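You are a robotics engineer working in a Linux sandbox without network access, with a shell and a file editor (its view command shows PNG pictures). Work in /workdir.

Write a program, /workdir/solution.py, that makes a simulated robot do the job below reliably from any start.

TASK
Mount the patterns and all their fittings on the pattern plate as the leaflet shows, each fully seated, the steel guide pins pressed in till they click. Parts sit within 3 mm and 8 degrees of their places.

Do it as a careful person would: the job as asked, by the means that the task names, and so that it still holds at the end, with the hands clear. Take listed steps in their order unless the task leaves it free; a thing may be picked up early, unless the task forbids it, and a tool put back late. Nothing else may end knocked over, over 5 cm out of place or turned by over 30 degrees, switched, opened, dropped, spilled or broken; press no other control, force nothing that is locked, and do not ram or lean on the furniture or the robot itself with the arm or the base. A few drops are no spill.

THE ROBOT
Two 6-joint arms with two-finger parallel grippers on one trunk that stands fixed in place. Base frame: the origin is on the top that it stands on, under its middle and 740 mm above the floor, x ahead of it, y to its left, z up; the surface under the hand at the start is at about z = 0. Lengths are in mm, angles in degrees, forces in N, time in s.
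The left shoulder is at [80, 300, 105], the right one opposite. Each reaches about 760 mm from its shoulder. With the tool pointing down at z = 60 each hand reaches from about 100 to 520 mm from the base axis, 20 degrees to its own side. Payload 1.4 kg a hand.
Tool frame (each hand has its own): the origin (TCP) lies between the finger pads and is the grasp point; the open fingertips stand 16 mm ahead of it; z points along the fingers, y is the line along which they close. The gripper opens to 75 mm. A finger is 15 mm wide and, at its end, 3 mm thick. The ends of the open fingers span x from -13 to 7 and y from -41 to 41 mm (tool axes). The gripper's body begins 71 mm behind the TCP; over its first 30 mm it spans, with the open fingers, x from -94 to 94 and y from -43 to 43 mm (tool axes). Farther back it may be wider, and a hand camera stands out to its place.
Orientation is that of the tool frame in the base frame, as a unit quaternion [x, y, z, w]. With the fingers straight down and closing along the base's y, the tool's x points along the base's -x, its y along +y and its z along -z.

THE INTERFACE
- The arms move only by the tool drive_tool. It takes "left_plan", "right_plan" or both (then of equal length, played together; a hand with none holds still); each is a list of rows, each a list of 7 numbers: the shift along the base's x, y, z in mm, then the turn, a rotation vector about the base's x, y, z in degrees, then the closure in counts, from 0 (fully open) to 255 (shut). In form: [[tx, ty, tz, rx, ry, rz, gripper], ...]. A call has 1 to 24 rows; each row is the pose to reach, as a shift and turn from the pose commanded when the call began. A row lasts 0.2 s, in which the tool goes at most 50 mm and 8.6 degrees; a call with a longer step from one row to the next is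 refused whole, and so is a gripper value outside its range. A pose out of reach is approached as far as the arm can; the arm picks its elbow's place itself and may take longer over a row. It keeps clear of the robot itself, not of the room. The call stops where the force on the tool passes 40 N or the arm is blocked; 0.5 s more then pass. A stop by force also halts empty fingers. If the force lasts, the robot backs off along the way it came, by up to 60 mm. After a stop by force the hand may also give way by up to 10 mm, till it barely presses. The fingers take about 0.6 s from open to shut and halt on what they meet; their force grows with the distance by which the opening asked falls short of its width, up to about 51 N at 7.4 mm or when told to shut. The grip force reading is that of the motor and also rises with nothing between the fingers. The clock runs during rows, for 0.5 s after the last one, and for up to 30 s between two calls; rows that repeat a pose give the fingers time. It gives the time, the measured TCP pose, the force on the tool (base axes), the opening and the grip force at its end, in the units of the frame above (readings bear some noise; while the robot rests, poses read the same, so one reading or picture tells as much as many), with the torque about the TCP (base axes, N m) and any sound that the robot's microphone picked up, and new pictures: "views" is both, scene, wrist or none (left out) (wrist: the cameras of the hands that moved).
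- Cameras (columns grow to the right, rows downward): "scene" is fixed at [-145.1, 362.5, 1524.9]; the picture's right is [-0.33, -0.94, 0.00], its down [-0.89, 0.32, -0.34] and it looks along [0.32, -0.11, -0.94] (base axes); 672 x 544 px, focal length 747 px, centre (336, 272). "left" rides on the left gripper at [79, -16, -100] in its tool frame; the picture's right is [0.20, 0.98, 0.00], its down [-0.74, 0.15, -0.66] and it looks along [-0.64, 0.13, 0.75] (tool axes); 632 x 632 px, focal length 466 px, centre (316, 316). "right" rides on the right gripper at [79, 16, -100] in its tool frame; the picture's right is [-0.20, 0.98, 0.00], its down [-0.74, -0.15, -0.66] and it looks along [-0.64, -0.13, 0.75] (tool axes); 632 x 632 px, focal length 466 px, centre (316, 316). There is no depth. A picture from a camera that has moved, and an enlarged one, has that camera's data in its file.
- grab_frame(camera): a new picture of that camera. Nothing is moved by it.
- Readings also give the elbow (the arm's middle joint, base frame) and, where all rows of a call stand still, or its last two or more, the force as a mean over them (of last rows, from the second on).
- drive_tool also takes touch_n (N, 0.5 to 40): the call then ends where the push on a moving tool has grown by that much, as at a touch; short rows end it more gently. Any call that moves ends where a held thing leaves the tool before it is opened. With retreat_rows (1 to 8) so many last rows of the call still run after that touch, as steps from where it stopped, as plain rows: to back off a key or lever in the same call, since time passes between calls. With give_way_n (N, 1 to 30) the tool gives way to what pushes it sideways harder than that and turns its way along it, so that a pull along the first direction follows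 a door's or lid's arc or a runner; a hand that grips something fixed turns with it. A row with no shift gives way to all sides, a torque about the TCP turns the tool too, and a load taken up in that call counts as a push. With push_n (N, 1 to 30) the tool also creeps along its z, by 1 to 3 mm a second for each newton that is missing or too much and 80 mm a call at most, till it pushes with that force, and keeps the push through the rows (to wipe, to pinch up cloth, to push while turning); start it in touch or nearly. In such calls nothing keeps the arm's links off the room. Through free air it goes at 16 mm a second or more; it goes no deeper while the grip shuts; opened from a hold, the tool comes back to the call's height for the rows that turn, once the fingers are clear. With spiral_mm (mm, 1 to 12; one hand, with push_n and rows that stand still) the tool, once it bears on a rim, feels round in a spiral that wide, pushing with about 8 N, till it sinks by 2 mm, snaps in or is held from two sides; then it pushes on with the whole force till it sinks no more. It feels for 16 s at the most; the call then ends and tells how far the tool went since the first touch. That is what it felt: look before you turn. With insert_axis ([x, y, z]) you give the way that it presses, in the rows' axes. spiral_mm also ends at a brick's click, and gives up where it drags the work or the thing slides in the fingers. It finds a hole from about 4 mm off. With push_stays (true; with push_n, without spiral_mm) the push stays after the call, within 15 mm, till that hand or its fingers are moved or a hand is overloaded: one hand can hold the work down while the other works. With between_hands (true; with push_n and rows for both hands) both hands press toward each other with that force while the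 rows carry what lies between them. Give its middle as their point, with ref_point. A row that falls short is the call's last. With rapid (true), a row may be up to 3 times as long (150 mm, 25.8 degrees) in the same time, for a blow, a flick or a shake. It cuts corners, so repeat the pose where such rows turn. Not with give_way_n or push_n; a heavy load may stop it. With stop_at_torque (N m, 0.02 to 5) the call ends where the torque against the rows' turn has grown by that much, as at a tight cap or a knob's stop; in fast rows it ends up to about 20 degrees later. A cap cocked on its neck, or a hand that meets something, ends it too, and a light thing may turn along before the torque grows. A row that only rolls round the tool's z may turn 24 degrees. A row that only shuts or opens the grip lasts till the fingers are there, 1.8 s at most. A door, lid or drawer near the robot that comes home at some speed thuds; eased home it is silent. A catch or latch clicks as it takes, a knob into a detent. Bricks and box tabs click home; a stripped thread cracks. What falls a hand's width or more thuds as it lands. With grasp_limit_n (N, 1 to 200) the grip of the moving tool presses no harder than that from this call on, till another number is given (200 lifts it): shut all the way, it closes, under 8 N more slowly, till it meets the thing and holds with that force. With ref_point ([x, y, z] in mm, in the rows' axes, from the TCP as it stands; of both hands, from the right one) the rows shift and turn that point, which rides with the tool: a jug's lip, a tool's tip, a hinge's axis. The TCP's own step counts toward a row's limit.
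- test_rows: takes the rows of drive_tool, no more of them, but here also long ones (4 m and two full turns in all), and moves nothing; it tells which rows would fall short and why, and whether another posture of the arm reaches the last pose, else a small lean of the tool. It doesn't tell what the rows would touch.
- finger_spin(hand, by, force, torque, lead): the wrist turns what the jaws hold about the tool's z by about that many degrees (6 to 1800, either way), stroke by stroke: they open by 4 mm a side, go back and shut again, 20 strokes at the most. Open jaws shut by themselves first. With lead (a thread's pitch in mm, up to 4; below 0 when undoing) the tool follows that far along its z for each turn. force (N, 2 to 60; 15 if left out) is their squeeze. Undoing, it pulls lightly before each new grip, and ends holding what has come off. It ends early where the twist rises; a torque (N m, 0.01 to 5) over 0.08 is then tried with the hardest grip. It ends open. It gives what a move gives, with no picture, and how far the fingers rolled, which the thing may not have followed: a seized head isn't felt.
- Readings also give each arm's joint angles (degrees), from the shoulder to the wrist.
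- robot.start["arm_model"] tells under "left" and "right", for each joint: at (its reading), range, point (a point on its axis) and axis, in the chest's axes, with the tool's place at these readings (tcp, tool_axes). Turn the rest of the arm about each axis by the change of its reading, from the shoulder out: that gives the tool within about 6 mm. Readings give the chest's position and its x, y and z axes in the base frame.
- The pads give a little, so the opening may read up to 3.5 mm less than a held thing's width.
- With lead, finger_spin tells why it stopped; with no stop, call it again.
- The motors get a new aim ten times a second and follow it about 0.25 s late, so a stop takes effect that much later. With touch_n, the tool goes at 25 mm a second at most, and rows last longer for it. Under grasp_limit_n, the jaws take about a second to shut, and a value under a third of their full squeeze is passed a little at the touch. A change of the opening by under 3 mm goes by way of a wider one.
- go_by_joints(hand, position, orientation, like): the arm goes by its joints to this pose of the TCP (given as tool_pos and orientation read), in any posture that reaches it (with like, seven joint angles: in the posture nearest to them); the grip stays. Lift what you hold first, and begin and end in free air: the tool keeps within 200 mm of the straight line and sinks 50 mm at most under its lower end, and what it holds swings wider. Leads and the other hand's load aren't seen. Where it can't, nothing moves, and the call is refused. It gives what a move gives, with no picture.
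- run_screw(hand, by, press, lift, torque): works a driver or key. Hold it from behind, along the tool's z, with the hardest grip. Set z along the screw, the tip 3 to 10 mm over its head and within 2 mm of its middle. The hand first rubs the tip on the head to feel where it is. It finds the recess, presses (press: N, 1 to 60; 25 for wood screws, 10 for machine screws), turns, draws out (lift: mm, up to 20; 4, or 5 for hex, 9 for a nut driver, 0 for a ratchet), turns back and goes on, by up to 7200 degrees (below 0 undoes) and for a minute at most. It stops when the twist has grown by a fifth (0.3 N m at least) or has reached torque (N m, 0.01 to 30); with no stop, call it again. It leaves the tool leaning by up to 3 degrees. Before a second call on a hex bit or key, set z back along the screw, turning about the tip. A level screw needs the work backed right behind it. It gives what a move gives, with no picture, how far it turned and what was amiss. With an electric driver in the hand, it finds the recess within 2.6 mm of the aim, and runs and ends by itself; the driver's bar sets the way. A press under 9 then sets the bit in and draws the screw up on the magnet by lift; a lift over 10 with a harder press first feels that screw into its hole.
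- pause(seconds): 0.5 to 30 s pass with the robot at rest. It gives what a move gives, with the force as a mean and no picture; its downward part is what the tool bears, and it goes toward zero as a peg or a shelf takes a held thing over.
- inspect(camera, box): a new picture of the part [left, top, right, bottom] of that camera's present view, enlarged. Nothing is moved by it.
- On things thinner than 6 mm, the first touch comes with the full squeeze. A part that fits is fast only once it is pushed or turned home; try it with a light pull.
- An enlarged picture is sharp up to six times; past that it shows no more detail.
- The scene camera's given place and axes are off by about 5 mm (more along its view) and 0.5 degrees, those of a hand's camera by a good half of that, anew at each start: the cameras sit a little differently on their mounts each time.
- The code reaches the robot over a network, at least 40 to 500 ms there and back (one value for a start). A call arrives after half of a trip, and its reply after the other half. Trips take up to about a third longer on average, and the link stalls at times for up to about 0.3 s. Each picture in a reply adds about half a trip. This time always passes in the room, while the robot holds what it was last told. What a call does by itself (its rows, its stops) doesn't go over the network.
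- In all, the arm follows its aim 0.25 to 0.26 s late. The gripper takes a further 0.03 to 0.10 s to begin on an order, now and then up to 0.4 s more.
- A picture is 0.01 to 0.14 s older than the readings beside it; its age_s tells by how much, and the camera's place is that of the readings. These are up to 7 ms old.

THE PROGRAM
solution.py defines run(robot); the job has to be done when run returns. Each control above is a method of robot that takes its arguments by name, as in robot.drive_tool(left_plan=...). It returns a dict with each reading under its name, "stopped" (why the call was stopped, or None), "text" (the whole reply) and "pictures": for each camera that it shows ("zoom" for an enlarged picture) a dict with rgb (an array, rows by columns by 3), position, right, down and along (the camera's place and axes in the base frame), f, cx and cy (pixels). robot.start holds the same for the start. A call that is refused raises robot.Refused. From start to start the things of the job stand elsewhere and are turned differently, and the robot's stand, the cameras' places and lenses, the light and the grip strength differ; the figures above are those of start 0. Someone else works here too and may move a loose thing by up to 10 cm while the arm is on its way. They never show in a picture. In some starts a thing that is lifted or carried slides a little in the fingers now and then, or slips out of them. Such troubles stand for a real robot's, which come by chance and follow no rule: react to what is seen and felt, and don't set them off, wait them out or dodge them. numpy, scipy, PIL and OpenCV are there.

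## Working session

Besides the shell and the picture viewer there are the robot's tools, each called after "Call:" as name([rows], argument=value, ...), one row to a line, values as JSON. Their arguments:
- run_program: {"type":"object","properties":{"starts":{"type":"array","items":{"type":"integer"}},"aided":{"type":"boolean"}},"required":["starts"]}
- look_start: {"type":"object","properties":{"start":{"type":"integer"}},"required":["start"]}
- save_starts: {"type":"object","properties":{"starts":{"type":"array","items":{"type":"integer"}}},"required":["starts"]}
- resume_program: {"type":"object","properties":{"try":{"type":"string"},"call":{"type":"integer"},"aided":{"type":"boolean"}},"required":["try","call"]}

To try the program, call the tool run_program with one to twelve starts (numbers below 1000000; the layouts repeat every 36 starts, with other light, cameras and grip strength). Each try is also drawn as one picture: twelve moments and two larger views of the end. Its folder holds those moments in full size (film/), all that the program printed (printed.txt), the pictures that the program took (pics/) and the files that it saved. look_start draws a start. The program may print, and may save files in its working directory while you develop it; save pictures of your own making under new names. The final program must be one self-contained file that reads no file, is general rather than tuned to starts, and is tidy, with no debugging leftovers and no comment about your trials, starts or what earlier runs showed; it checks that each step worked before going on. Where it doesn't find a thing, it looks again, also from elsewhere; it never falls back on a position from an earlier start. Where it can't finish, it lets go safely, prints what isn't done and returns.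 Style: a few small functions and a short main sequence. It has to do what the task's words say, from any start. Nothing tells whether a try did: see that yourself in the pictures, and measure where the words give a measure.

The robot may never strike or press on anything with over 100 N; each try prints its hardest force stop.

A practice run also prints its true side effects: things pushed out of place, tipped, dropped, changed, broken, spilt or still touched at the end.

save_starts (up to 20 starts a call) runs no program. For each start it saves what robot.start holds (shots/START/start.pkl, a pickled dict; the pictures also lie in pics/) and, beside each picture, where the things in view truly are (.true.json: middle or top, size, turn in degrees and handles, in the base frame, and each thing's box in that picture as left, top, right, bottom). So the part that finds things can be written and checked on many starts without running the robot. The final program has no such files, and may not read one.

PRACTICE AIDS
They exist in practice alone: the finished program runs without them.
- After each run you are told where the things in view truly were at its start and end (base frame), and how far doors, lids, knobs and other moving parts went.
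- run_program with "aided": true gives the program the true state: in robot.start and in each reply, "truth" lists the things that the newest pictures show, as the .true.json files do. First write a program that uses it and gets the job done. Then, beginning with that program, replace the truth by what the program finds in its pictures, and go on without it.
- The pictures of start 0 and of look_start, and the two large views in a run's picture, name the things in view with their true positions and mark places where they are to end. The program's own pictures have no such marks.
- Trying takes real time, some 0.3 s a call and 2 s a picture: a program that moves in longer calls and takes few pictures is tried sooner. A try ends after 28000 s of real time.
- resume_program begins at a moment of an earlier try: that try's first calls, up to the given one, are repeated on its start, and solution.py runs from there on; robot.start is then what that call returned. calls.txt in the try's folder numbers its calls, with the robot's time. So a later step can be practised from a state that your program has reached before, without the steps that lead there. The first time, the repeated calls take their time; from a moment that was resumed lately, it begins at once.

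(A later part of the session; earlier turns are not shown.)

```bash
cd /workdir && cat src/f_survey.py src/g_find.py
```

```text
# ---------------------------------------------------- calibration and survey

ARM_DOUBT = np.array([8, 8, 4, 1, 1, 2, 0.01, 3, 3, 3, 3, 3, 2.5, 2.5, 4, 0.4, 0.4, 0.4])
UNSEEN = [slab(box(290, 0, 900, 1900), 100)]


@dataclass
class Sighting:
    arm: Arm
    q: np.ndarray
    local: np.ndarray  # the plate's pose in the camera's frame
    weight: np.ndarray


def adjust(arms, plate, sightings):
    """Find the arms' errors and the plate's place that explain all sightings best."""
    q, weights = np.array([s.q for s in sightings]), np.array([s.weight for s in sightings])
    measured, doubt = inv([s.local for s in sightings]), np.r_[ARM_DOUBT, ARM_DOUBT, 30, 30, 10]

    def misfit(x):
        cameras = np.zeros((len(q), 4, 4))
        for k, arm in enumerate(arms):
            own = [s.arm is arm for s in sightings]
            cameras[own] = arm.camera(q[own], x[18 * k:18 * k + 18])
        errors = untwist(measured @ inv(cameras) @ plate.pose @ flat(*x[36:38], 0, x[38]))
        return np.r_[(weights @ errors[..., None]).ravel(), x / doubt]

    start = np.r_[arms[0].errors, arms[1].errors, 0, 0, 0]
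    x = least_squares(misfit, start, x_scale=doubt, loss="soft_l1", f_scale=2.5, max_nfev=12).x
    arms[0].errors, arms[1].errors = x[:18], x[18:36]
    plate.pose = plate.pose @ flat(*x[36:38], 0, x[38])


class Bench:
    """The robot and all that is known of what stands before it."""

    def __init__(self, robot):
        self.robot = robot
        self.arms = [Arm(robot, "left"), Arm(robot, "right")]
        self.plate, self.things, self.mounted, self.sightings, self.unseen = None, [], [], [], UNSEEN
        self.last_seen, first = {}, self.overview(robot.start)
        self.table, self.leaflet = find_table(first), find_leaflet(first)

    def overview(self, reply=None):
        picture = (reply or self.robot.grab_frame(camera="scene"))["pictures"]["scene"]
        return View(picture, camera_pose(picture))

    def walls(self):
        """Walls and other furniture may begin a little beyond the table's far edge and ends."""
        (_, right), (back, left) = self.table
        return [slab(box(x, y, length, width), 2000) for x, y, length, width in
                ((back + 190, 0, 400, 3000), (300, max(left + 100, 430) + 500, 2000, 1000), (300, min(right - 100, -430) - 500, 2000, 1000))]

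    def missing(self):
        return WANTED - Counter(thing.kind for thing in self.things)

    def parts(self):
        return [thing for thing in self.things if thing.kind not in ("plate", "rack")]

    def loose(self):
        return [thing for thing in self.things if thing.kind in WANTED and thing not in self.mounted]

    def forget(self, thing, point):
        """Strike a thing from the list; it is to be sought round the point."""
        self.things.remove(thing)
        self.last_seen[thing.kind] = point * (1, 1, 0)

    def level(self, point):
        """The height of what lies under a point; None where no part can be."""
        low, high = self.table
        if (point[:2] < low - 40).any() or (point[:2] > high + 40).any() or min(norm(point[:2] - a.foot[:2, 3]) for a in self.arms) < 50:
            return None
        boards = [thing for thing in self.things if thing not in self.parts()]
        return PLATE_TOP * any((abs(apply(inv(t.pose), [point])[0]) < t.shape.corners.max(0))[:2].all() for t in boards)

    def other(self, arm):
        return self.arms[arm is self.arms[0]]

    def room(self, arm=None, without=None):
        """All that an arm must keep clear of, the other arm at its rest included."""
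        standing = [solid for thing in self.things if thing is not without for solid in thing.solids]
        idle = self.other(arm).solids(self.other(arm).rest) if arm else []
        return Room(MAST + FEET + SOLES + self.walls() + self.leaflet.solids + self.unseen + standing, idle)

    def travel(self, arm, goal, room=None):
        """Bring an arm to a joint setting, with the other one out of its way."""
        if goal is not arm.rest:
            self.park(self.other(arm))
        load = arm.held and apply(arm.hold, arm.held.shape.probes)
        arm.follow(find_route(arm, room or self.room(arm, arm.held), goal, load))

    def park(self, arm):
        if abs(arm.rest - arm.q).max() > 8:
            self.travel(arm, arm.rest)

    def choose_rest(self, arm, swings):
        """Let the arm rest folded up, swung outward by the first of these angles for which there is room."""
        options = FOLDED + np.outer(swings, (arm.side, 0, 0, 0, 0, 0))
        arm.rest = options[np.append(Room(self.walls()).admits(arm, options[:-1], WIDE_OPEN, 25), True).argmax()]

    def look(self, arm):
        idle = self.other(arm)
        return arm.look(MAST + FEET + idle.solids(idle.q))


def viewpoints(arm, room, targets, near, far, count=8000):
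    """Joint settings in free air from which the hand's camera looks at one of the targets."""
    distance, heading, dip, roll, aside = RANDOM.uniform((near, 0, 35, 0, -12), (far, 360, 88, 360, 12), (count, 5)).T
    sight = pose(RANDOM.choice(targets, count), rot(Z, heading) @ rot(Y, 90 + dip) @ rot(Z, roll))
    cameras = sight @ pose(np.outer(distance, (0, 0, -1)), rot(Y, aside) @ rot(X, -16))
    q = arm.joints(cameras @ inv(arm.mount @ twist(arm.errors[12:])))
    q = q[(abs(q[:, 0]) < 120) & (q[:, 1] > -40) & (q[:, 2] > 38) & (q[:, 3] > -20) & (abs(q[:, 4]) < 70) & (fold(q) < SAFE_FOLD)]
    return q[room.admits(arm, q, WIDE_OPEN, 25)]


def sees(arm, q, points, border_px=20):
    """For each joint setting and point, the distance at which the open hand's camera sees it; else infinity."""
    blank = arm.blank_view(arm.q)
    mask = cv2.erode(blank.open, np.ones((2 * border_px, 2 * border_px)), borderValue=0)
    cameras = arm.camera(q)
    local = apply(inv(cameras), points)
    distance = norm(local, axis=-1)
    steep = cameras[:, None, Z, 3] - points[:, Z] > 0.42 * distance
    return np.where((read(mask, blank.pixels(local)) > 0) & (local[..., Z] > 60) & steep, distance, np.inf)


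def tour(start, stops):
    """The stops in an order that keeps the moves short."""
    stops = list(stops)
    while stops:
        start = stops.pop(int(np.argmin([norm((stop - start) * (2, 1, 1, 1, 1, 1)) for stop in stops])))
        yield start


def sight_plate(view, plate, swing):
    """Fit the plate in a view whose camera may be turned by up to swing degrees from where it is thought."""
    turns = grid(*[(-swing, swing, swing / 8)] * 2, (-swing, swing, swing / 3))
    poses = view.camera @ twist(np.c_[0 * turns, turns]) @ inv(view.camera) @ plate.pose
    rough = Thing("plate", poses[recess_match(view, poses).argmax()])
    found = fit(view, [rough], (20, 20, 20, 4, 4, 4), 16, rough.pose)
    if found.share < 0.6 or found.count < 150:
        return None
    local = inv(view.camera) @ found.move @ rough.pose
    unsteady = untwist(inv(local) @ twist(np.diag([0.25] * 3 + [0.05] * 3)) @ local)
    return Sighting(view.arm, view.q, local, np.linalg.cholesky(inv(4 * found.spread + unsteady.T @ unsteady)).T)


def views_from(bench, arm, room, stops):
    """A view from each of the stops that the arm can get to."""
    for q in stops:
        try:
            bench.travel(arm, q, room)
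        except Failure:
            continue
        yield bench.look(arm)


def calibrate(bench, arm, count=10):
    """Look at the plate from many postures, and learn from that where the arm truly is."""
    room, done, views = bench.room(arm), [], []
    edge = apply(bench.plate.pose, RECESS_EDGE[::10])
    stops = viewpoints(arm, room, edge, 200, 520, 24000)
    distance = sees(arm, stops, edge, 40)
    worth = (350 / np.maximum(distance, 350)).mean(1)
    stops = stops[np.argsort(-worth)[:len(stops) // 3]]
    chosen = [stops[0]]
    while len(chosen) < count:
        chosen.append(stops[norm((stops[:, None] - chosen) * (1.5, 1.5, 1, 1, 0.7, 0.5), axis=2).min(1).argmax()])
    for view in views_from(bench, arm, room, tour(chosen[0], chosen)):
        views.append(view)
        seen = sight_plate(view, bench.plate, 11 if len(done) < 4 else 5)
        if seen:
            done.append(seen)
            adjust(bench.arms, bench.plate, bench.sightings + done)
    bench.sightings += done
    for view in views:
        view.camera = arm.camera(view.q)
    return views


def sweep(bench, arm, places, times, limit=12):
    """Views that show each of the places several times, from different sides."""
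    room = bench.room(arm)
    stops = viewpoints(arm, room, places, 260, 520, 12000)
    eyes = arm.camera(stops)[:, :3, 3]
    worth = np.clip((700 - sees(arm, stops, places, 12)) / 250, 0, 1)
    wanted, chosen = np.full(len(places), float(times)), []
    while len(chosen) < limit:
        gain = np.minimum(worth, wanted) @ wanted ** 2
        best = gain.argmax()
        if gain[best] < 0.015 * len(places):
            break
        chosen.append(stops[best])
        wanted = np.maximum(wanted - worth[best], 0)
        worth *= np.clip(norm(eyes - eyes[best], axis=1) / 120, 0, 1)[:, None] ** 0.3
    return views_from(bench, arm, room, tour(arm.q, chosen))


def territory(bench, arm):
    """Places on the table that this arm is to search."""
    low, high = bench.table
    places = np.insert(grid((low[X] + 20, high[X] - 60, 30), (low[Y] + 40, high[Y] - 40, 30)), 2, 20, 1)
    own, other = (norm(places[:, :2] - a.foot[:2, 3], axis=1) for a in (arm, bench.other(arm)))
    return places[(own > 70) & (own < 740) & (own < other + 60)]


# ------------------------------------------------------- finding the parts

BEARINGS = RING[::2, :2]
RESTING = (12, 12, 2, 1.5, 1.5, 12)  # how far a guess at a resting thing may be off
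TUMBLED = (5, 5, 5, 8, 8, 8)  # and one at a thing that may lie anyhow


def cleaned(mask, size):
    return cv2.morphologyEx(mask.astype(np.uint8), cv2.MORPH_OPEN, np.ones((size, size)))


def colour_masks(view):
    """Masks of what stands out from the table, each with the colours that a part there may have."""
    r, g, b = np.moveaxis(np.log(view.rgb + 8), -1, 0)
    red, gold = r - g, g - b
    table = ((view.open > 0) & (abs(red + gold - 0.5) < 0.3) & (abs(red - gold) < 0.2))[::4, ::4]
    red0, gold0, light0 = (np.median(np.append(a[::4, ::4][table], usual)) for a, usual in ((red, 0.22), (gold, 0.22), (r, 5)))
    grey = (red + gold < (red0 + gold0) / 2) & (red + gold > -0.5) & (red > -0.3)
    masks = [(red - red0 > 0.25, ["red"]), ((gold - gold0 > 0.25) & (abs(red - red0) < 0.3), ["yellow"]),
             ((red < -0.3) & (gold > 0), ["green"]), ((red + gold < -0.5) & (gold < 0), ["blue"]),
             (grey, ["black", "steel"]), (grey & (r < light0 - 0.5), ["black"])]
    return [(cleaned(mask & view.open, 3), colours) for mask, colours in masks]


def patches(view):
    """The outline of each patch that the view shows whole, with the colours that a part there may have."""
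    inner = cv2.erode(view.open, np.ones((5, 5)), borderValue=0)
    for mask, colours in colour_masks(view):
        for contour in cv2.findContours(mask, cv2.RETR_EXTERNAL, cv2.CHAIN_APPROX_NONE)[0]:
            outline = contour[:, 0].astype(float)
            if len(outline) > 12 and read(inner, outline).mean() > 0.85:
                yield outline, colours


def covered(view, things):
    return view.paint(np.zeros_like(view.open), [solid for thing in things for solid in thing.solids], 1, 4)


def match_outline(view, outline, points, stance, level, turns):
    """The resting pose in which the points cover the outline best, and by how many mm they miss it."""
    reach = (outline @ BEARINGS.T).max(0) + 0.5
    anchor = apply(stance, points).mean(0)
    uv = np.tile(outline.mean(0), (len(turns), 1))
    for _ in range(3):
        places = view.ground(uv, level + anchor[Z])
        poses = pose(places, rot(Z, turns)) @ pose(-anchor) @ stance
        miss = reach - (view.project(apply(poses, points)) @ BEARINGS.T).max(1)
        uv += 2 * miss @ BEARINGS / len(BEARINGS)
    miss = np.sqrt((miss ** 2).mean(1)) * view.local(places)[:, Z] / view.focal
    return poses[miss.argmin()], miss.min()


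def guesses(bench, view, outline, kinds):
    """Things that would look like the outline, the likeliest first."""
    found = []
    for kind in kinds:
        shape = SHAPES[kind]
        for lying, stance in enumerate(shape.stances):
            turns = np.arange(0, 360 if lying else shape.symmetry or 1, 6)
            cap = shape.corners[shape.corners[:, Z] > 2 * shape.centre[Z] - 1]
            for points in [shape.corners] + [cap] * (shape.colour == "steel" and not lying):
                for level in (0, PLATE_TOP):
                    sunk = shape.peg * (level > 0 and not lying)
                    T, miss = match_outline(view, outline, points, stance, level - sunk, turns)
                    thing = Thing(kind, T, level if sunk else -10)
                    if miss < (9 if lying and shape.colour == "steel" else 5) and bench.level(thing.middle) == level:
                        found.append((miss, thing))
    return [thing for _, thing in sorted(found, key=lambda entry: entry[0])[:3]]


def showing(view, thing, others):
    """How much of a thing a view shows."""
    if view.local(thing.middle)[Z] < 60:
        return 0
    uv = view.project(thing.corners)
    return read(view.open, uv).mean() > 0.4 and (read(unhidden(view, thing, others), uv) == 2).mean()


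def confirm(thing, views, others=(), reach=10, sigma=RESTING):
    """Move a thing, in the ways it may be far off, to where the nearest views show it, and score how well they agree."""
    nearest = sorted(views, key=lambda view: norm(view.local(thing.middle)))
    fits = [fit(view, [thing], sigma, reach, others=others) for view in islice((v for v in nearest if showing(v, thing, others) > 0.7), 4)]
    thing.score = sum(found.share for found in fits) / (len(fits) + 0.25)
    fits = [found for found in fits if found.share > 0.5]
    if fits:
        axes, free, step = pose(thing.middle), np.greater(sigma, 3), np.zeros(6)
        weights = np.array([inv(found.spread + np.eye(6))[free][:, free] for found in fits])
        moves = np.array([untwist(inv(axes) @ found.move @ axes)[free] for found in fits])
        step[free] = np.linalg.solve(weights.sum(0), np.einsum("nij,nj->i", weights, moves))
        thing.pose = axes @ twist(step) @ inv(axes) @ thing.pose
    return thing


def overlap(a, b):
    """Whether the centre of one thing lies within the other."""
    return any(outside(t.corners[hull(t.corners[:, :2])], other.middle[None])[0] < 2 for t, other in ((a, b), (b, a)))


def identify(bench, views):
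    """Add the parts that the views show and that are not yet known."""
    found, parts = [], bench.parts()
    for view in views:
        known = parts + [t for t in found if t.score > 0.7]
        taken = covered(view, known + [bench.leaflet])
        for outline, colours in patches(view):
            if read(taken, outline).mean() < 0.6:
                options = guesses(bench, view, outline, [kind for kind in WANTED if SHAPES[kind].colour in colours])
                found += [confirm(thing, views, known) for thing in options]
    for thing in sorted(found, key=lambda t: -t.score):
        if thing.score > (0.45 if thing.kind in bench.missing() else 0.65) and not any(overlap(thing, t) for t in parts):
            parts.append(thing)
            bench.things.append(thing)
            if len(views) < 20: print("    new", thing.kind, thing.middle, round(thing.score, 2), round(thing.pose[Z, Z], 1))  #DBG


def observe(bench, view, wanted=None):
    """Bring the loose parts up to date with a close view."""
    for thing in bench.loose():
        if thing is not view.arm.held and norm(view.local(thing.middle)) < 350 and showing(view, thing, bench.things) > 0.7:
            seen = confirm(replace(thing), [view], [t for t in bench.things if t is not thing], 16)
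            if seen.score > 0.4:
                thing.pose = seen.pose
            elif thing is wanted or sum(t.kind == thing.kind for t in bench.things) > WANTED[thing.kind]:
                print("    gone", thing.kind, thing.middle, round(seen.score, 2))  #DBG
                bench.forget(thing, thing.middle)
    identify(bench, [view])


def traces(bench, view, colour):
    """Masks of a view: where it shows a colour that no known thing explains, and where no thing of that colour is."""
    coloured = [mask for mask, colours in colour_masks(view) if colour in colours][-1]
    alike = [thing for thing in bench.parts() if thing.shape.colour == colour]
    return cleaned(coloured > covered(view, alike + [bench.leaflet]), 5), view.open > (coloured | covered(view, bench.parts()))


def stray_spot(bench, views, colour, places):
    """The middle of the space round the places that most views show in an unexplained colour, if there is any."""
    points = places[:, None] + grid((-12, 12, 6), (-12, 12, 6), (-14, 52, 6))
    votes = sum(read(np.subtract(*traces(bench, view, colour), dtype=np.float32), view.project(points))
                * (view.local(points)[..., Z] > 60) for view in views)
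    if np.max(votes) < 2:
        return None
    best = points[votes > 0.7 * votes.max()]
    best = best[::1 + len(best) // 1000]
    near = norm(best[:, None] - best, axis=2) < 45
    return best[near[near.sum(1).argmax()]].mean(0)


def tumbled_poses(bench, views, shape, spot):
    """The poses in which a part best fills the unexplained colour round a spot without sticking out of it."""
    points, clues = shape.corners[::1 + len(shape.corners) // 70] - shape.centre, []
    for view in views:
        (fresh, bare), scale = traces(bench, view, shape.colour), view.local(spot)[Z] / view.focal
        uv = np.argwhere(fresh)[:, ::-1]
        uv = uv[norm(uv - view.project(spot), axis=1) * scale < norm(points, axis=1).max() + 15]
        depth = cv2.distanceTransform(bare.astype(np.uint8), cv2.DIST_L2, 3)
        clues.append((view, scale, (uv @ BEARINGS.T).max(0, initial=-1e4), depth * scale))

    def misfit(poses):
        corners = apply(poses, points)
        total = (-corners[..., Z].min(1)).clip(0)
        for view, scale, reach, depth in clues:
            uv = view.project(corners)
            total += ((reach - (uv @ BEARINGS.T).max(1)) * scale).clip(0, 8).mean(1) + 3 * read(depth, uv).clip(0, 8).mean(1)
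        return total

    poses = pose(spot, twist(RANDOM.normal(0, 50, (1500, 6)) * (1, 1, 1, 1, 1, 0))[:, :3, :3] @ rot(Z, RANDOM.uniform(0, 360, 1500)))
    poses = poses[np.argsort(misfit(poses))]
    for count, size in zip(np.geomspace(250, 6, 30).astype(int), np.geomspace(1, 0.08, 30)):
        steps = twist(RANDOM.normal(0, size, (count, 1500 // count, 6)) * (7, 7, 7, 15, 15, 15))
        steps[:, 0] = np.eye(4)
        tries = poses[:count, None] @ steps
        costs = misfit(tries.reshape(-1, 4, 4)).reshape(count, -1)
        poses = tries[np.arange(count), costs.argmin(1)][np.argsort(costs.min(1))]
    return poses @ pose(-shape.centre)


def find_fallen(bench, arm, kind, views, places):
    """Find a part that may lie anyhow, on the table or on the work."""
    shape = SHAPES[kind]
    spot = stray_spot(bench, views, shape.colour, places)
    if spot is None:
        return
    views = list(sweep(bench, arm, spot[None], 6, 6))
    for view in views:
        shift = sight_assembly(bench, view, spot)
        view.camera = view.camera if shift is None else inv(shift) @ view.camera
    spot = stray_spot(bench, views, shape.colour, spot * (1, 1, 0) + grid((-30, 30, 30), (-30, 30, 30), (20, 20, 1)))
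    if spot is None:
        return
    found = [Thing(kind, T) for T in tumbled_poses(bench, views, shape, spot)]
    for thing, reach in product(found, (10, 6)):
        confirm(thing, views, bench.things, reach, TUMBLED)
    best = max(found, key=lambda thing: thing.score)
    print("FALLEN", bench.robot.n, kind, spot, best.middle, best.pose[:3, Z].round(2).tolist(), [round(float(t.score), 2) for t in found])  #DBG
    if best.score > 0.4:
        bench.things.append(best)


def search(bench, kind, near=None):
    """Look for a part that is missing: round the place where it was, or else all over the table."""
    bench.unseen = UNSEEN
    arms = sorted(bench.arms, key=lambda arm: near is not None and norm(near - arm.foot[:3, 3]))
    for radius, arm in product((np.inf,) if near is None else (50, 140, 260), arms):
        places = territory(bench, arm)
        places = places if near is None else places[norm(places - near, axis=1) < radius]
        if len(places) and kind in bench.missing():
            views = list(sweep(bench, arm, places, 2 if radius > 200 else 3))
            identify(bench, views)
            if kind in bench.missing():
                find_fallen(bench, arm, kind, views, places)
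    bench.unseen = []


def locate_plate(bench):
    """Find the plate with the fixed camera, swinging the arms aside where they hide it."""
    plates = [find_plate(bench.overview(bench.robot.start))]
    for swings in ((70, 35, 0), (0,), (105, 50), (35, 0)):
        for arm in bench.arms:
            bench.choose_rest(arm, swings)
            bench.park(arm)
        plates.append(find_plate(bench.overview()))
        if max(plate.score for plate in plates) > 0.22:
            break
    for arm in bench.arms:
        bench.choose_rest(arm, (70, 35, 0))
    return max(plates, key=lambda plate: plate.score)


def survey(bench):
    """Learn where the arms truly are, and where everything stands."""
    for arm in bench.arms:
        arm.follow(arm.q + (TUCKED - arm.q) * (0, 0.5, 0.5, 0.5, 0, 0))
    bench.plate = plate = locate_plate(bench)
    leaflet, views = inv(plate.pose) @ bench.leaflet.pose, []
    for arm in bench.arms:
        views += calibrate(bench, arm)
        bench.leaflet.pose = plate.pose @ leaflet
        views += sweep(bench, arm, territory(bench, arm), 2)
    for view in views:
        view.camera = view.arm.camera(view.q)
    bench.mounted = [plate] + [Thing("bush", plate.pose @ flat(x, y, PLATE_TOP), PLATE_TOP) for x, y in BUSHES]
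    bench.things = bench.mounted + find_rack(bench, views)
    identify(bench, views[::-1])
    bench.unseen = []
    for kind in bench.missing():
        search(bench, kind)


def find_rack(bench, views):
    """The rack, as the brightest patch of wood in a map put together from the views."""
    places = np.stack(np.broadcast_arrays(np.arange(-150, 900, 4)[:, None], np.arange(-950, 950, 4), RACK_TOP), -1)
    total, count = np.zeros((2, *places.shape[:2]))
    for view in views:
        r, g, b = np.moveaxis(np.log(view.rgb + 8), -1, 0)
        wood = (view.open > 0) & (r - b > 0.2) & (r - g < 0.4) & (g - b < 0.7)
        if wood.any():
            uv, local = view.project(places), view.local(places)
            weight = read(wood.astype(np.uint8), uv) * (local[..., Z] > 60) / norm(local, axis=2) ** 2
            total += weight * (read(g, uv) - np.percentile(g[wood], 35) > 0.25)
            count += weight
    bright = cleaned(total > 0.6 * count + 1e-7, 7)
    options = []
    for contour in cv2.findContours(bright, cv2.RETR_EXTERNAL, cv2.CHAIN_APPROX_NONE)[0]:
        (x, y), size, turn = cv2.minAreaRect(places[contour[:, 0, 1], contour[:, 0, 0], :2].astype(np.float32))
        options.append((norm(np.sort(size) - (122, 253)), flat(x, y, 0, turn + 90 * (size[0] < size[1]))))
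    return [Thing("rack", T, score=miss) for miss, T in sorted(options, key=lambda option: option[0])[:1] if miss < 80]
```

```bash
cd /workdir && cat src/h_plan.py src/i_handle.py
```

```text
# ---------------------------------------------------------------- planning

PAD = np.array([-2, 0, 10])  # the middle of the fingertips' pads
ALL_ROUND = range(0, 360, 15)
TILTS = [-90, -60, -50, -45, *range(-40, 41, 10), 45, 50, 55, 60, 75, 90]
FROM_THE_PEG = [-135, -120, -105, 105, 120, 135]  # more tilts, for a pin that lies pointing away
SPARE = 14  # by how much the fingers open beyond what they take
HOVER = 45

# Where a part may be taken, the best first: x of the place, width, heights of the fingertips, headings of the hand,
# shifts along the heading.
GRIPS = {
    "sprue base": [(0, 46, (6, 9, 12), ALL_ROUND, (0,))],
    "runner bar": [(6, 18, (6, 9), (180,), (0, -14, 14, -40, 40)), (6, 18, (6, 9), (0,), (0, -14, 14, -40, 40)),
                   (53.5, 34, (6, 9, 12), ALL_ROUND, (0,))],
    "gate block": [(0, 18, (6, 8, 10), (90, 270), (0, -2, 2, -4, 4)), (0, 26, (4, 7, 9), (0, 180), (0, -3, 3))],
    "flange pattern": [(0, 38, (20, 22), ALL_ROUND, (0,)), (0, 52, (6,), (0, 180), (0,))],
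    "wheel pattern": [(0, 56, (8, 12, 15), ALL_ROUND, (0,))],
    "bearing pattern": [(0, 30, (26, 33), (0, 180), (0,)), (0, 48, (22, 24), (90, 270), (0,))],
    "lever pattern": [(-22.5, 34, (19.5, 21), ALL_ROUND, (0,))],
    "core print": [(0, 22, (13, 16, 19), ALL_ROUND, (0, -4, 4))],
    "sprue pin": [(0, 24, (38, 50, 27, 63), ALL_ROUND, (0, -4, 4))],
    "riser pin": [(0, 28, (28, 37, 20), ALL_ROUND, (0, -4, 4))],
    "guide pin": [(0, 16, (27, 36, 20), ALL_ROUND, (0, -4, 4))],
}


@dataclass
class Grasps:
    tools: np.ndarray  # the tool's poses in the part's frame
    holds: np.ndarray  # the same once the fingers, if they came askew, have squared the part
    askew: np.ndarray
    widths: np.ndarray
    openings: np.ndarray
    drawbacks: np.ndarray
    family: np.ndarray  # the same for grasps that the part's symmetry makes alike


@cache
def grasps(kind):
    shape, rows = SHAPES[kind], []
    for k, (x, width, heights, headings, shifts) in enumerate(GRIPS[kind]):
        for variant, (height, shift, tilt) in enumerate(product(heights, shifts, TILTS + FROM_THE_PEG * (shape.peg > 0))):
            drawback = 2 * k + 0.4 * heights.index(height) + 0.25 * shifts.index(shift) + (shift / 25) ** 2
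            for heading, askew in product(headings, (0, -18, 18, -32, 32) if 30 <= abs(tilt) <= 50 and headings is not ALL_ROUND else (0,)):
                rows.append((x, height, shift, heading, askew, tilt, width, drawback + abs(askew) / 2,
                             (k * 1000 + variant) * 360 + heading % (shape.symmetry or 1)))
    x, height, shift, heading, askew, tilt, width, drawback, family = np.array(rows).T
    height = height + abs(rot(Y, tilt)[:, Z]) @ (7, 0, 6)
    pads = np.c_[x, 0 * x, height] + rot(Z, heading)[:, :, X] * shift[:, None]
    tools, holds = (pose(pads, pointing(heading + turn, tilt)) @ pose(-PAD) for turn in (askew, 0))
    opening = np.minimum(width + SPARE + 30 * (askew != 0), WIDE_OPEN)
    itself, free = Room([solid + (0, 0, 200) for solid in shape.solids]), np.ones(len(rows), bool)
    for poses, gaps in ((holds, width + 8), (tools, opening)):
        for w in set(gaps):
            free[gaps == w] &= itself.clear(apply(lifted(poses[gaps == w], 200), np.vstack(gripper_probes(w))), 1)
    return Grasps(*(a[free] for a in (tools, holds, askew != 0, width, opening, drawback)), np.unique(family[free], return_inverse=True)[1])


def hover_height(thing):
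    return max(HOVER, thing.corners[:, Z].max() - thing.pose[Z, 3] - 10)


def vouched(arm, way, cost, spare):
    """The costs of some grasps; of those that fold the arm far, only the ones that the robot has vouched for."""
    folds = fold(way).max(0)
    unsure = np.isfinite(cost) & (folds > SAFE_FOLD)
    sure, answers = np.where(unsure, np.inf, cost), []
    while unsure.any() and cost[unsure].min() < sure.min() + 4 and sum(answers) < 8 and len(answers) < 120:
        k = np.where(unsure, cost, np.inf).argmin()
        answers.append(fine := arm.may_fold(way[::-1, k], spare))
        alike = unsure & (abs(way[0] - way[0, k]).max(1) < 7) & ((folds < folds[k] + 0.5) if fine else (folds > folds[k] - 1))
        sure[alike], unsure[alike] = cost[alike] if fine else np.inf, False
    return vouched(arm, way, cost + 6, 1) if answers and sure.min() == np.inf and spare > 1 else sure


def effort(arm, room, thing, T, which=True, ask=False):
    """How awkward each of the chosen grasps is with the thing at T; infinite where it can't be done."""
    options = grasps(thing.kind)
    cost, tools = np.full(len(options.tools), np.inf), T @ options.tools
    which = which & (abs(tools[:, Z, Y]) < 0.55) & (tools[:, Z, Z] < -0.5)
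    tools, openings, askew = tools[which], options.openings[which], options.askew[which]
    way = arm.joints(np.array([arm.above(tools, height) for height in (0, 15, hover_height(replace(thing, pose=T)))]), 3)
    q = way[0] + 0 * way.sum(0)
    swept = apply(tools[askew] @ inv(options.holds[which][askew]), thing.shape.probes)
    q[np.flatnonzero(askew)[~room.clear(swept * (1, 1, 0) + (0, 0, 9), 6)]] = np.nan
    tight = np.full(len(q), np.inf)
    for opening in set(openings):
        free = (openings == opening) & ~np.isnan(q[:, 0])
        for margin, drawback in ((2, 3), (4, 1.5), (7, 0.5), (12, 0)):
            free[free] = room.admits(arm, q[free], opening, margin, rise=1)
            tight[free] = drawback
    lean = np.degrees(np.arccos(-tools[:, Z, Z].clip(-1, 1)))
    cramped = (1 - arm.leeway(way).min(0) / (20, 20, 35, 15, 25, 18, 30, 10)).clip(0) ** 2 @ (4, 4, 5, 4, 4, 4, 8, 4)
    shunned = sum(4 * np.exp(-norm((q - setting) / (8, 8, 12, 15, 15, 30), axis=1) ** 2) for setting in arm.shunned)
    leaning = (lean / (18 if thing.kind == "guide pin" else 30)) ** 2 + (q[:, 4] / 50) ** 2 + (tools[:, Z, Y] / 0.15) ** 2
    total = np.nan_to_num(tight + cramped + shunned + leaning, nan=np.inf, posinf=np.inf)
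    total[(fold(way).max(0) > SAFE_FOLD) & (not ask)] = np.inf
    cost[which] = vouched(arm, way, total + options.drawbacks[which], 2.5) - options.drawbacks[which]
    return cost


@dataclass
class Move:
    cost: float
    arm: Arm
    grasp: int
    target: np.ndarray  # where the thing goes
    final: bool = False


def best_move(arm, thing, taking, target, placing):
    """The cheapest pair of like grasps for taking a thing and for setting it down at the target."""
    options = grasps(thing.kind)
    placing, cheapest = np.where(options.askew, np.inf, placing), np.full(len(placing), np.inf)
    np.minimum.at(cheapest, options.family, placing)
    total = taking + options.drawbacks + cheapest[options.family]
    take = total.argmin()
    place = np.where(options.family == options.family[take], placing, np.inf).argmin()
    return Move(total[take], arm, take, target @ options.holds[place] @ inv(options.holds[take]))


def kin(kind, cost, most=12):
    """The grasps that are like one of the cheapest."""
    options = grasps(kind)
    ranked = options.family[np.argsort(cost + options.drawbacks)[:np.isfinite(cost).sum()]]
    return np.isin(options.family, list(dict.fromkeys(ranked))[:most])


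def waypoints(bench, thing, goal, takers, placers, count=40):
    """Poses on free parts of the table in which a thing may be set down to be taken anew."""
    room, stances = bench.room(without=thing), thing.shape.stances[:1 + (thing.pose[Z, Z] < 0.5)]
    spots = np.insert(RANDOM.uniform((150, bench.table[0, Y] + 90), (560, bench.table[1, Y] - 90), (3000, 2)), 2, 0, 1)
    poses = pose(spots, rot(Z, RANDOM.uniform(0, 360, len(spots)))) @ np.array(stances)[RANDOM.integers(len(stances), size=len(spots))]
    poses = poses[room.clear(apply(poses, thing.shape.probes) * (1, 1, 0) + (0, 0, 9), 30)]
    strain = sum(np.min([abs(norm(poses[:, :2, 3] - arm.foot[:2, 3], axis=1) - 340).clip(60) for arm in arms or bench.arms], 0)
                 for arms in (takers, placers))
    detour = sum(norm(poses[:, :2, 3] - T[:2, 3], axis=1) for T in (thing.pose, goal))
    return poses[np.argsort(strain + detour / 8 + RANDOM.uniform(0, 100, len(poses)))[:count]]


def plan(bench, thing, goal):
    """The next move that brings a thing to its goal, or to where it can be taken anew."""
    rooms = {arm: bench.room(arm, thing) for arm in bench.arms}
    taking, placing = ({arm: effort(arm, rooms[arm], thing, T, ask=True) for arm in rooms} for T in (thing.pose, lifted(goal, 2)))
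    best = min((replace(best_move(arm, thing, taking[arm], goal, placing[arm]), final=True) for arm in rooms), key=lambda m: m.cost)
    if best.cost > 12:
        useful = {arm: kin(thing.kind, taking[arm]) | kin(thing.kind, placing[arm]) for arm in rooms}
        able = [[arm for arm in rooms if costs[arm].min() < 10] for costs in (taking, placing)]
        for T in waypoints(bench, thing, goal, *able):
            there = {arm: effort(arm, rooms[arm], thing, T, useful[arm]) for arm in rooms}
            first = min((best_move(arm, thing, taking[arm], T, there[arm]) for arm in rooms), key=lambda m: m.cost)
            onward = min(best_move(arm, thing, there[arm], goal, placing[arm]).cost for arm in rooms)
            first.cost += 6 + min(onward, 30 + norm(T[:2, 3] - goal[:2, 3]) / 20)
            best = min(best, first, key=lambda m: m.cost)
    return best


# ---------------------------------------------------------------- handling

SLIDES = twist([(x, 0, z, 0, turn, 0) for x, z, turn in product((0, -7, 7), (0, 7, -6), (0, -14, 14))])
FEELERS = [(0, 0), (1.2, 0), (-1.2, 0), (0, 0), (2.5, 0), (-2.5, 0), (0, 1.2), (0, -1.2), (3.8, 0), (-3.8, 0)]  # along and across the hand


def hover(bench, arm, poses):
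    """Go to the first of some poses that the arm can reach with room to spare."""
    room, load = bench.room(arm, arm.held), arm.held and apply(arm.hold, arm.held.shape.probes)
    q = arm.joints(np.array(poses), 1)
    q[[fold(setting) > SAFE_FOLD and not arm.may_fold(setting[None], 0.5) for setting in q]] = np.nan
    worth = sum(2 * room.admits(arm, q, arm.opening, margin, load) for margin in (3, 10)) + ~np.isnan(q[:, 0]) + (q[:, 2] > 38)
    if not worth.any():
        raise Failure("it is out of reach")
    bench.travel(arm, q[worth.argmax()], room)


def approach(bench, thing, move):
    """Bring the open hand over a thing, and measure where the tool has to go to take it."""
    arm, planned, low = move.arm, thing.pose, hover_height(thing)
    grasp = grasps(thing.kind).tools[move.grasp]
    arm.opening = WIDE_OPEN
    for heights in ((low + 50, low + 25, low), (low,)):
        hover(bench, arm, [arm.above(thing.pose @ grasp, height) for height in heights])
        view = bench.look(arm)
        observe(bench, view, thing)
        if thing not in bench.things or norm(thing.corners - apply(planned, thing.shape.corners), axis=1).max() > 14:
            raise Failure("it is not where it was")
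    found = best_fit(view, thing, along_sight(view, thing, (0, 4, 8, -4)), (5, 5, 5, 0.5, 0.5, 4), 12, others=bench.things)
    print("    take", untwist(inv(pose(thing.middle)) @ found.move @ pose(thing.middle)), round(found.share, 2), gap(planned, thing.pose))  #DBG
    if found.share < 0.4:
        bench.forget(thing, thing.middle)
        raise Failure("it can't be made out")
    return found.move @ thing.pose @ grasp


def take(bench, thing, move):
    arm, options, low = move.arm, grasps(thing.kind), hover_height(thing)
    T = approach(bench, thing, move)
    arm.opening = options.openings[move.grasp]
    arm.glide(arm.above(T, low - 25))
    arm.settle(arm.above(T, low - 25), 3)
    arm.glide(arm.above(T, 10))
    arm.settle(T, 1.3)
    arm.taken = arm.hold = inv(arm.tool()) @ T @ inv(options.holds[move.grasp])
    arm.grip(0)
    print("    grip", arm.width, options.widths[move.grasp], gap(T, arm.tool()), arm.reply[arm.name + "_wrist_force"])  #DBG
    if abs(arm.width - options.widths[move.grasp] + 1) > 3.5:
        let_go(arm, options.openings[move.grasp], low)
        raise Failure("the fingers missed it")
    arm.held, arm.proof, thing.floor = thing, 0, -10
    arm.glide(arm.above(T, 15), arm.above(T, low))
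    sight_held(bench, bench.look(arm))


def let_go(arm, opening, height):
    T, arm.held = arm.tool(), None
    arm.grip(min(opening, WIDE_OPEN))
    arm.glide(arm.above(T, 15), arm.above(T, height))


def sight_held(bench, view):
    """Measure how the thing lies in the hand; it may have slid since it was taken."""
    arm, thing = view.arm, view.arm.held
    axes, thing.pose = arm.tool() @ pose(PAD), arm.tool() @ arm.taken
    found = best_fit(view, thing, along_sight(view, thing, (0, 3, -3)), (2, 1.5, 2, 1.5, 4, 2), 12, axes, bench.things)
    print("    held", untwist(inv(axes) @ found.move @ axes), found.count, found.misses)  #DBG
    if found.misses > 5 + found.count / 6:
        slid = best_fit(view, thing, axes @ SLIDES @ inv(axes), (4, 2, 4, 2, 8, 4), 16, axes, bench.things)
        print("   slid?", bench.robot.n, untwist(inv(axes) @ slid.move @ axes), found.count, found.misses, slid.count, slid.misses)  #DBG
        if slid.share > max(found.share + 0.15, 0.7) and slid.count > found.count + 6:
            found, arm.taken, arm.proof = slid, inv(arm.tool()) @ slid.move @ thing.pose, 0
    if found.share > 0.55 and found.count > 0.7 * arm.proof:
        arm.hold, arm.proof = inv(arm.tool()) @ found.move @ thing.pose, max(found.count, arm.proof)
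    thing.pose = arm.tool() @ arm.hold
    return found.misses < 15 + 2 * found.count


def sight_assembly(bench, view, point):
    """The move from where the plate and its parts are thought to be to where this view has them, if it does."""
    axes = pose(point)
    found = fit(view, bench.mounted, (8, 8, 5, 1, 1, 1.5), 20, axes, bench.things)
    print("    plate", untwist(inv(axes) @ found.move @ axes), round(found.share, 2), found.count, np.sqrt(np.diag(found.spread)))  #DBG
    return found.move if found.share > 0.4 else None


def sight_mounted(bench, view, shift, thing, sigma, reach):
    """Fit a thing on the plate in a view that has the plate moved by shift; its move is told without that shift."""
    others = [replace(t, pose=shift @ t.pose) if t in bench.mounted else t for t in bench.things if t is not thing]
    seen = replace(thing, pose=shift @ thing.pose, floor=thing.floor + (shift @ thing.pose - thing.pose)[Z, 3])
    found = fit(view, [seen], sigma, reach, others=others)
    return replace(found, move=inv(shift) @ found.move @ shift)


def line_up(bench, arm, target, holder):
    """Look, and work out the tool pose at which the held thing is at its target."""
    view = bench.look(arm)
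    if not sight_held(bench, view):
        raise Failure("it can't be made out in the hand")
    shift = sight_assembly(bench, view, target[:3, 3])
    if shift is None:
        raise Failure("the plate can't be made out")
    if holder is not bench.plate:
        found = sight_mounted(bench, view, shift, holder, (0.7, 0.7, 0.3, 0.2, 0.2, 0.5), 5)
        print("    holder", gap(holder.pose, found.move @ holder.pose), round(found.share, 2), found.count)  #DBG
        target = found.move @ target if found.share > 0.5 else target
    return shift @ target @ inv(arm.hold)


def seat_depth(thing):
    return thing.shape.peg or PLATE_TOP - RECESS_FLOOR


def entry_height(bench, thing, target):
    """How high over its target a thing must be to stand clear of its neighbours."""
    if thing.shape.peg:
        return thing.shape.peg
    return -Room([solid for t in bench.mounted for solid in t.solids]).headroom(apply(target, thing.shape.probes), 3, 0)


def press_home(arm, T, point):
    """Push a guide pin ever harder, and tell whether it clicked."""
    for force in (6, 9, 12, 15, 18, 22, 26):
        arm.creep(arm.pressing(T, point, force), 4, 4, 4)
        clicked = any(sound in str(arm.reply.get("heard")) for sound in ("snap", "click"))
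        print("   press", force, gap(T, arm.tool()), arm.reply[arm.name + "_wrist_force"], arm.reply.get("heard"))  #DBG
        if clicked or (force > 10 and gap(T, arm.tool())[Z] > 5):
            break
    arm.creep(arm.pressing(T, point, 2), 6, 4, 4)
    return clicked


def insert(bench, move, holder):
    """Lower the held thing into its seat, feeling round for it if it meets the rim."""
    arm, thing, target = move.arm, move.arm.held, move.target
    depth, entry = seat_depth(thing), entry_height(bench, thing, target)
    thing.floor = target[Z, 3] + depth + 1.5
    hover(bench, arm, [arm.above(target @ inv(arm.hold), entry + extra, entry + 6) for extra in (30, 45, 65, 18)])
    T = line_up(bench, arm, target, holder)
    arm.glide(lifted(T, entry + 6))
    for ahead, aside in FEELERS:
        arm.settle(lifted(T, entry + 6), 4)
        T = line_up(bench, arm, target, holder)
        T = pose(rot(Z, yaw_of(T)) @ (ahead, aside, 0)) @ T
        arm.settle(lifted(T, entry + 2.5), 0.8, 2)
        e0 = gap(T, arm.tool())  #DBG
        arm.creep(lifted(T, depth - 4), 12 + (entry - depth) / 3, 8 + int((entry - depth) / 3), 8)
        e1 = gap(T, arm.tool())  #DBG
        arm.creep(arm.pressing(T, target[:3, 3], 2), 4, 4, 6)
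        print("   peck", bench.robot.n, round(entry), (ahead, aside), e0[:3], e1[:3], gap(T, arm.tool()), arm.reply[arm.name + "_wrist_force"])  #DBG
        proud = gap(T, arm.tool())[Z]
        if (proud < 8.5 and press_home(arm, T, target[:3, 3])) if thing.kind == "guide pin" else proud < 3.2:
            return
        arm.creep(lifted(T, entry + 3), 6, 2, 6)
    raise Failure("it does not go into its seat")


def close_views(bench, arm, thing, count=3):
    """Views of a thing from places that show it well."""
    room = bench.room(arm)
    stops = viewpoints(arm, room, [thing.middle], 170, 300, 3000)
    stops = stops[np.argsort(norm(stops - arm.q, axis=1))[:40]]
    worth = [showing(arm.blank_view(q), thing, bench.things) for q in stops]
    yield from views_from(bench, arm, room, stops[np.argsort(worth)[::-1][:count]])


def seated(bench, thing, views, needed=1):
    """Whether a thing is in its seat: so if enough of the views show it there, or if none speaks against it."""
    doubts = 0
    for view in views:
        shift = sight_assembly(bench, view, thing.middle)
        if shift is not None:
            found = sight_mounted(bench, view, shift, thing, (3, 3, 3, 2, 2, 2), 16)
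            off = apply(found.move, thing.corners) - thing.corners
            print("   check", bench.robot.n, thing.kind, untwist(inv(pose(thing.middle)) @ found.move @ pose(thing.middle)), off[:, Z].max().round(1), found.count, found.misses)  #DBG
            if found.count > 7 and found.share > 0.5 and off[:, Z].max() < 2.5 and norm(off.mean(0)[:2]) < 3.5:
                needed -= 1
            else:
                doubts += found.count + found.misses > 7
            if not needed:
                return True
    return not doubts and needed == 1


def mount(bench, move, holder):
    arm, thing = move.arm, move.arm.held
    insert(bench, move, holder)
    arm.creep(arm.pressing(arm.tool(), move.target[:3, 3], 1), 2, 0, 4)
    thing.pose = move.target
    let_go(arm, grasps(thing.kind).widths[move.grasp] + SPARE, hover_height(thing))
    arm.grip(WIDE_OPEN)
    if not seated(bench, thing, chain([bench.look(arm)], close_views(bench, arm, thing))):
        bench.forget(thing, thing.middle)
        raise Failure("it does not sit in its seat")
    bench.mounted.append(thing)


def set_down(bench, arm, target):
    """Stand the held thing on the table."""
    thing = arm.held
    thing.floor = -10
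    hover(bench, arm, [arm.above(target @ inv(arm.hold), height) for height in (HOVER, 60, 80, 30)])
    sight_held(bench, bench.look(arm))
    T = target @ inv(arm.hold)
    arm.glide(arm.above(T, 12))
    arm.settle(arm.above(T, 12), 3)
    for height in (0, -4, -8, -12):
        arm.creep(lifted(T, height), 8)
        print("      down", height, gap(T, arm.tool()), arm.reply[arm.name + "_wrist_force"])  #DBG
        if gap(T, arm.tool())[Z] > height + 2.5:
            break
    arm.creep(lifted(arm.tool(), -1), 2, 0, 4)
    thing.pose = target
    let_go(arm, arm.width + SPARE, hover_height(thing))
```

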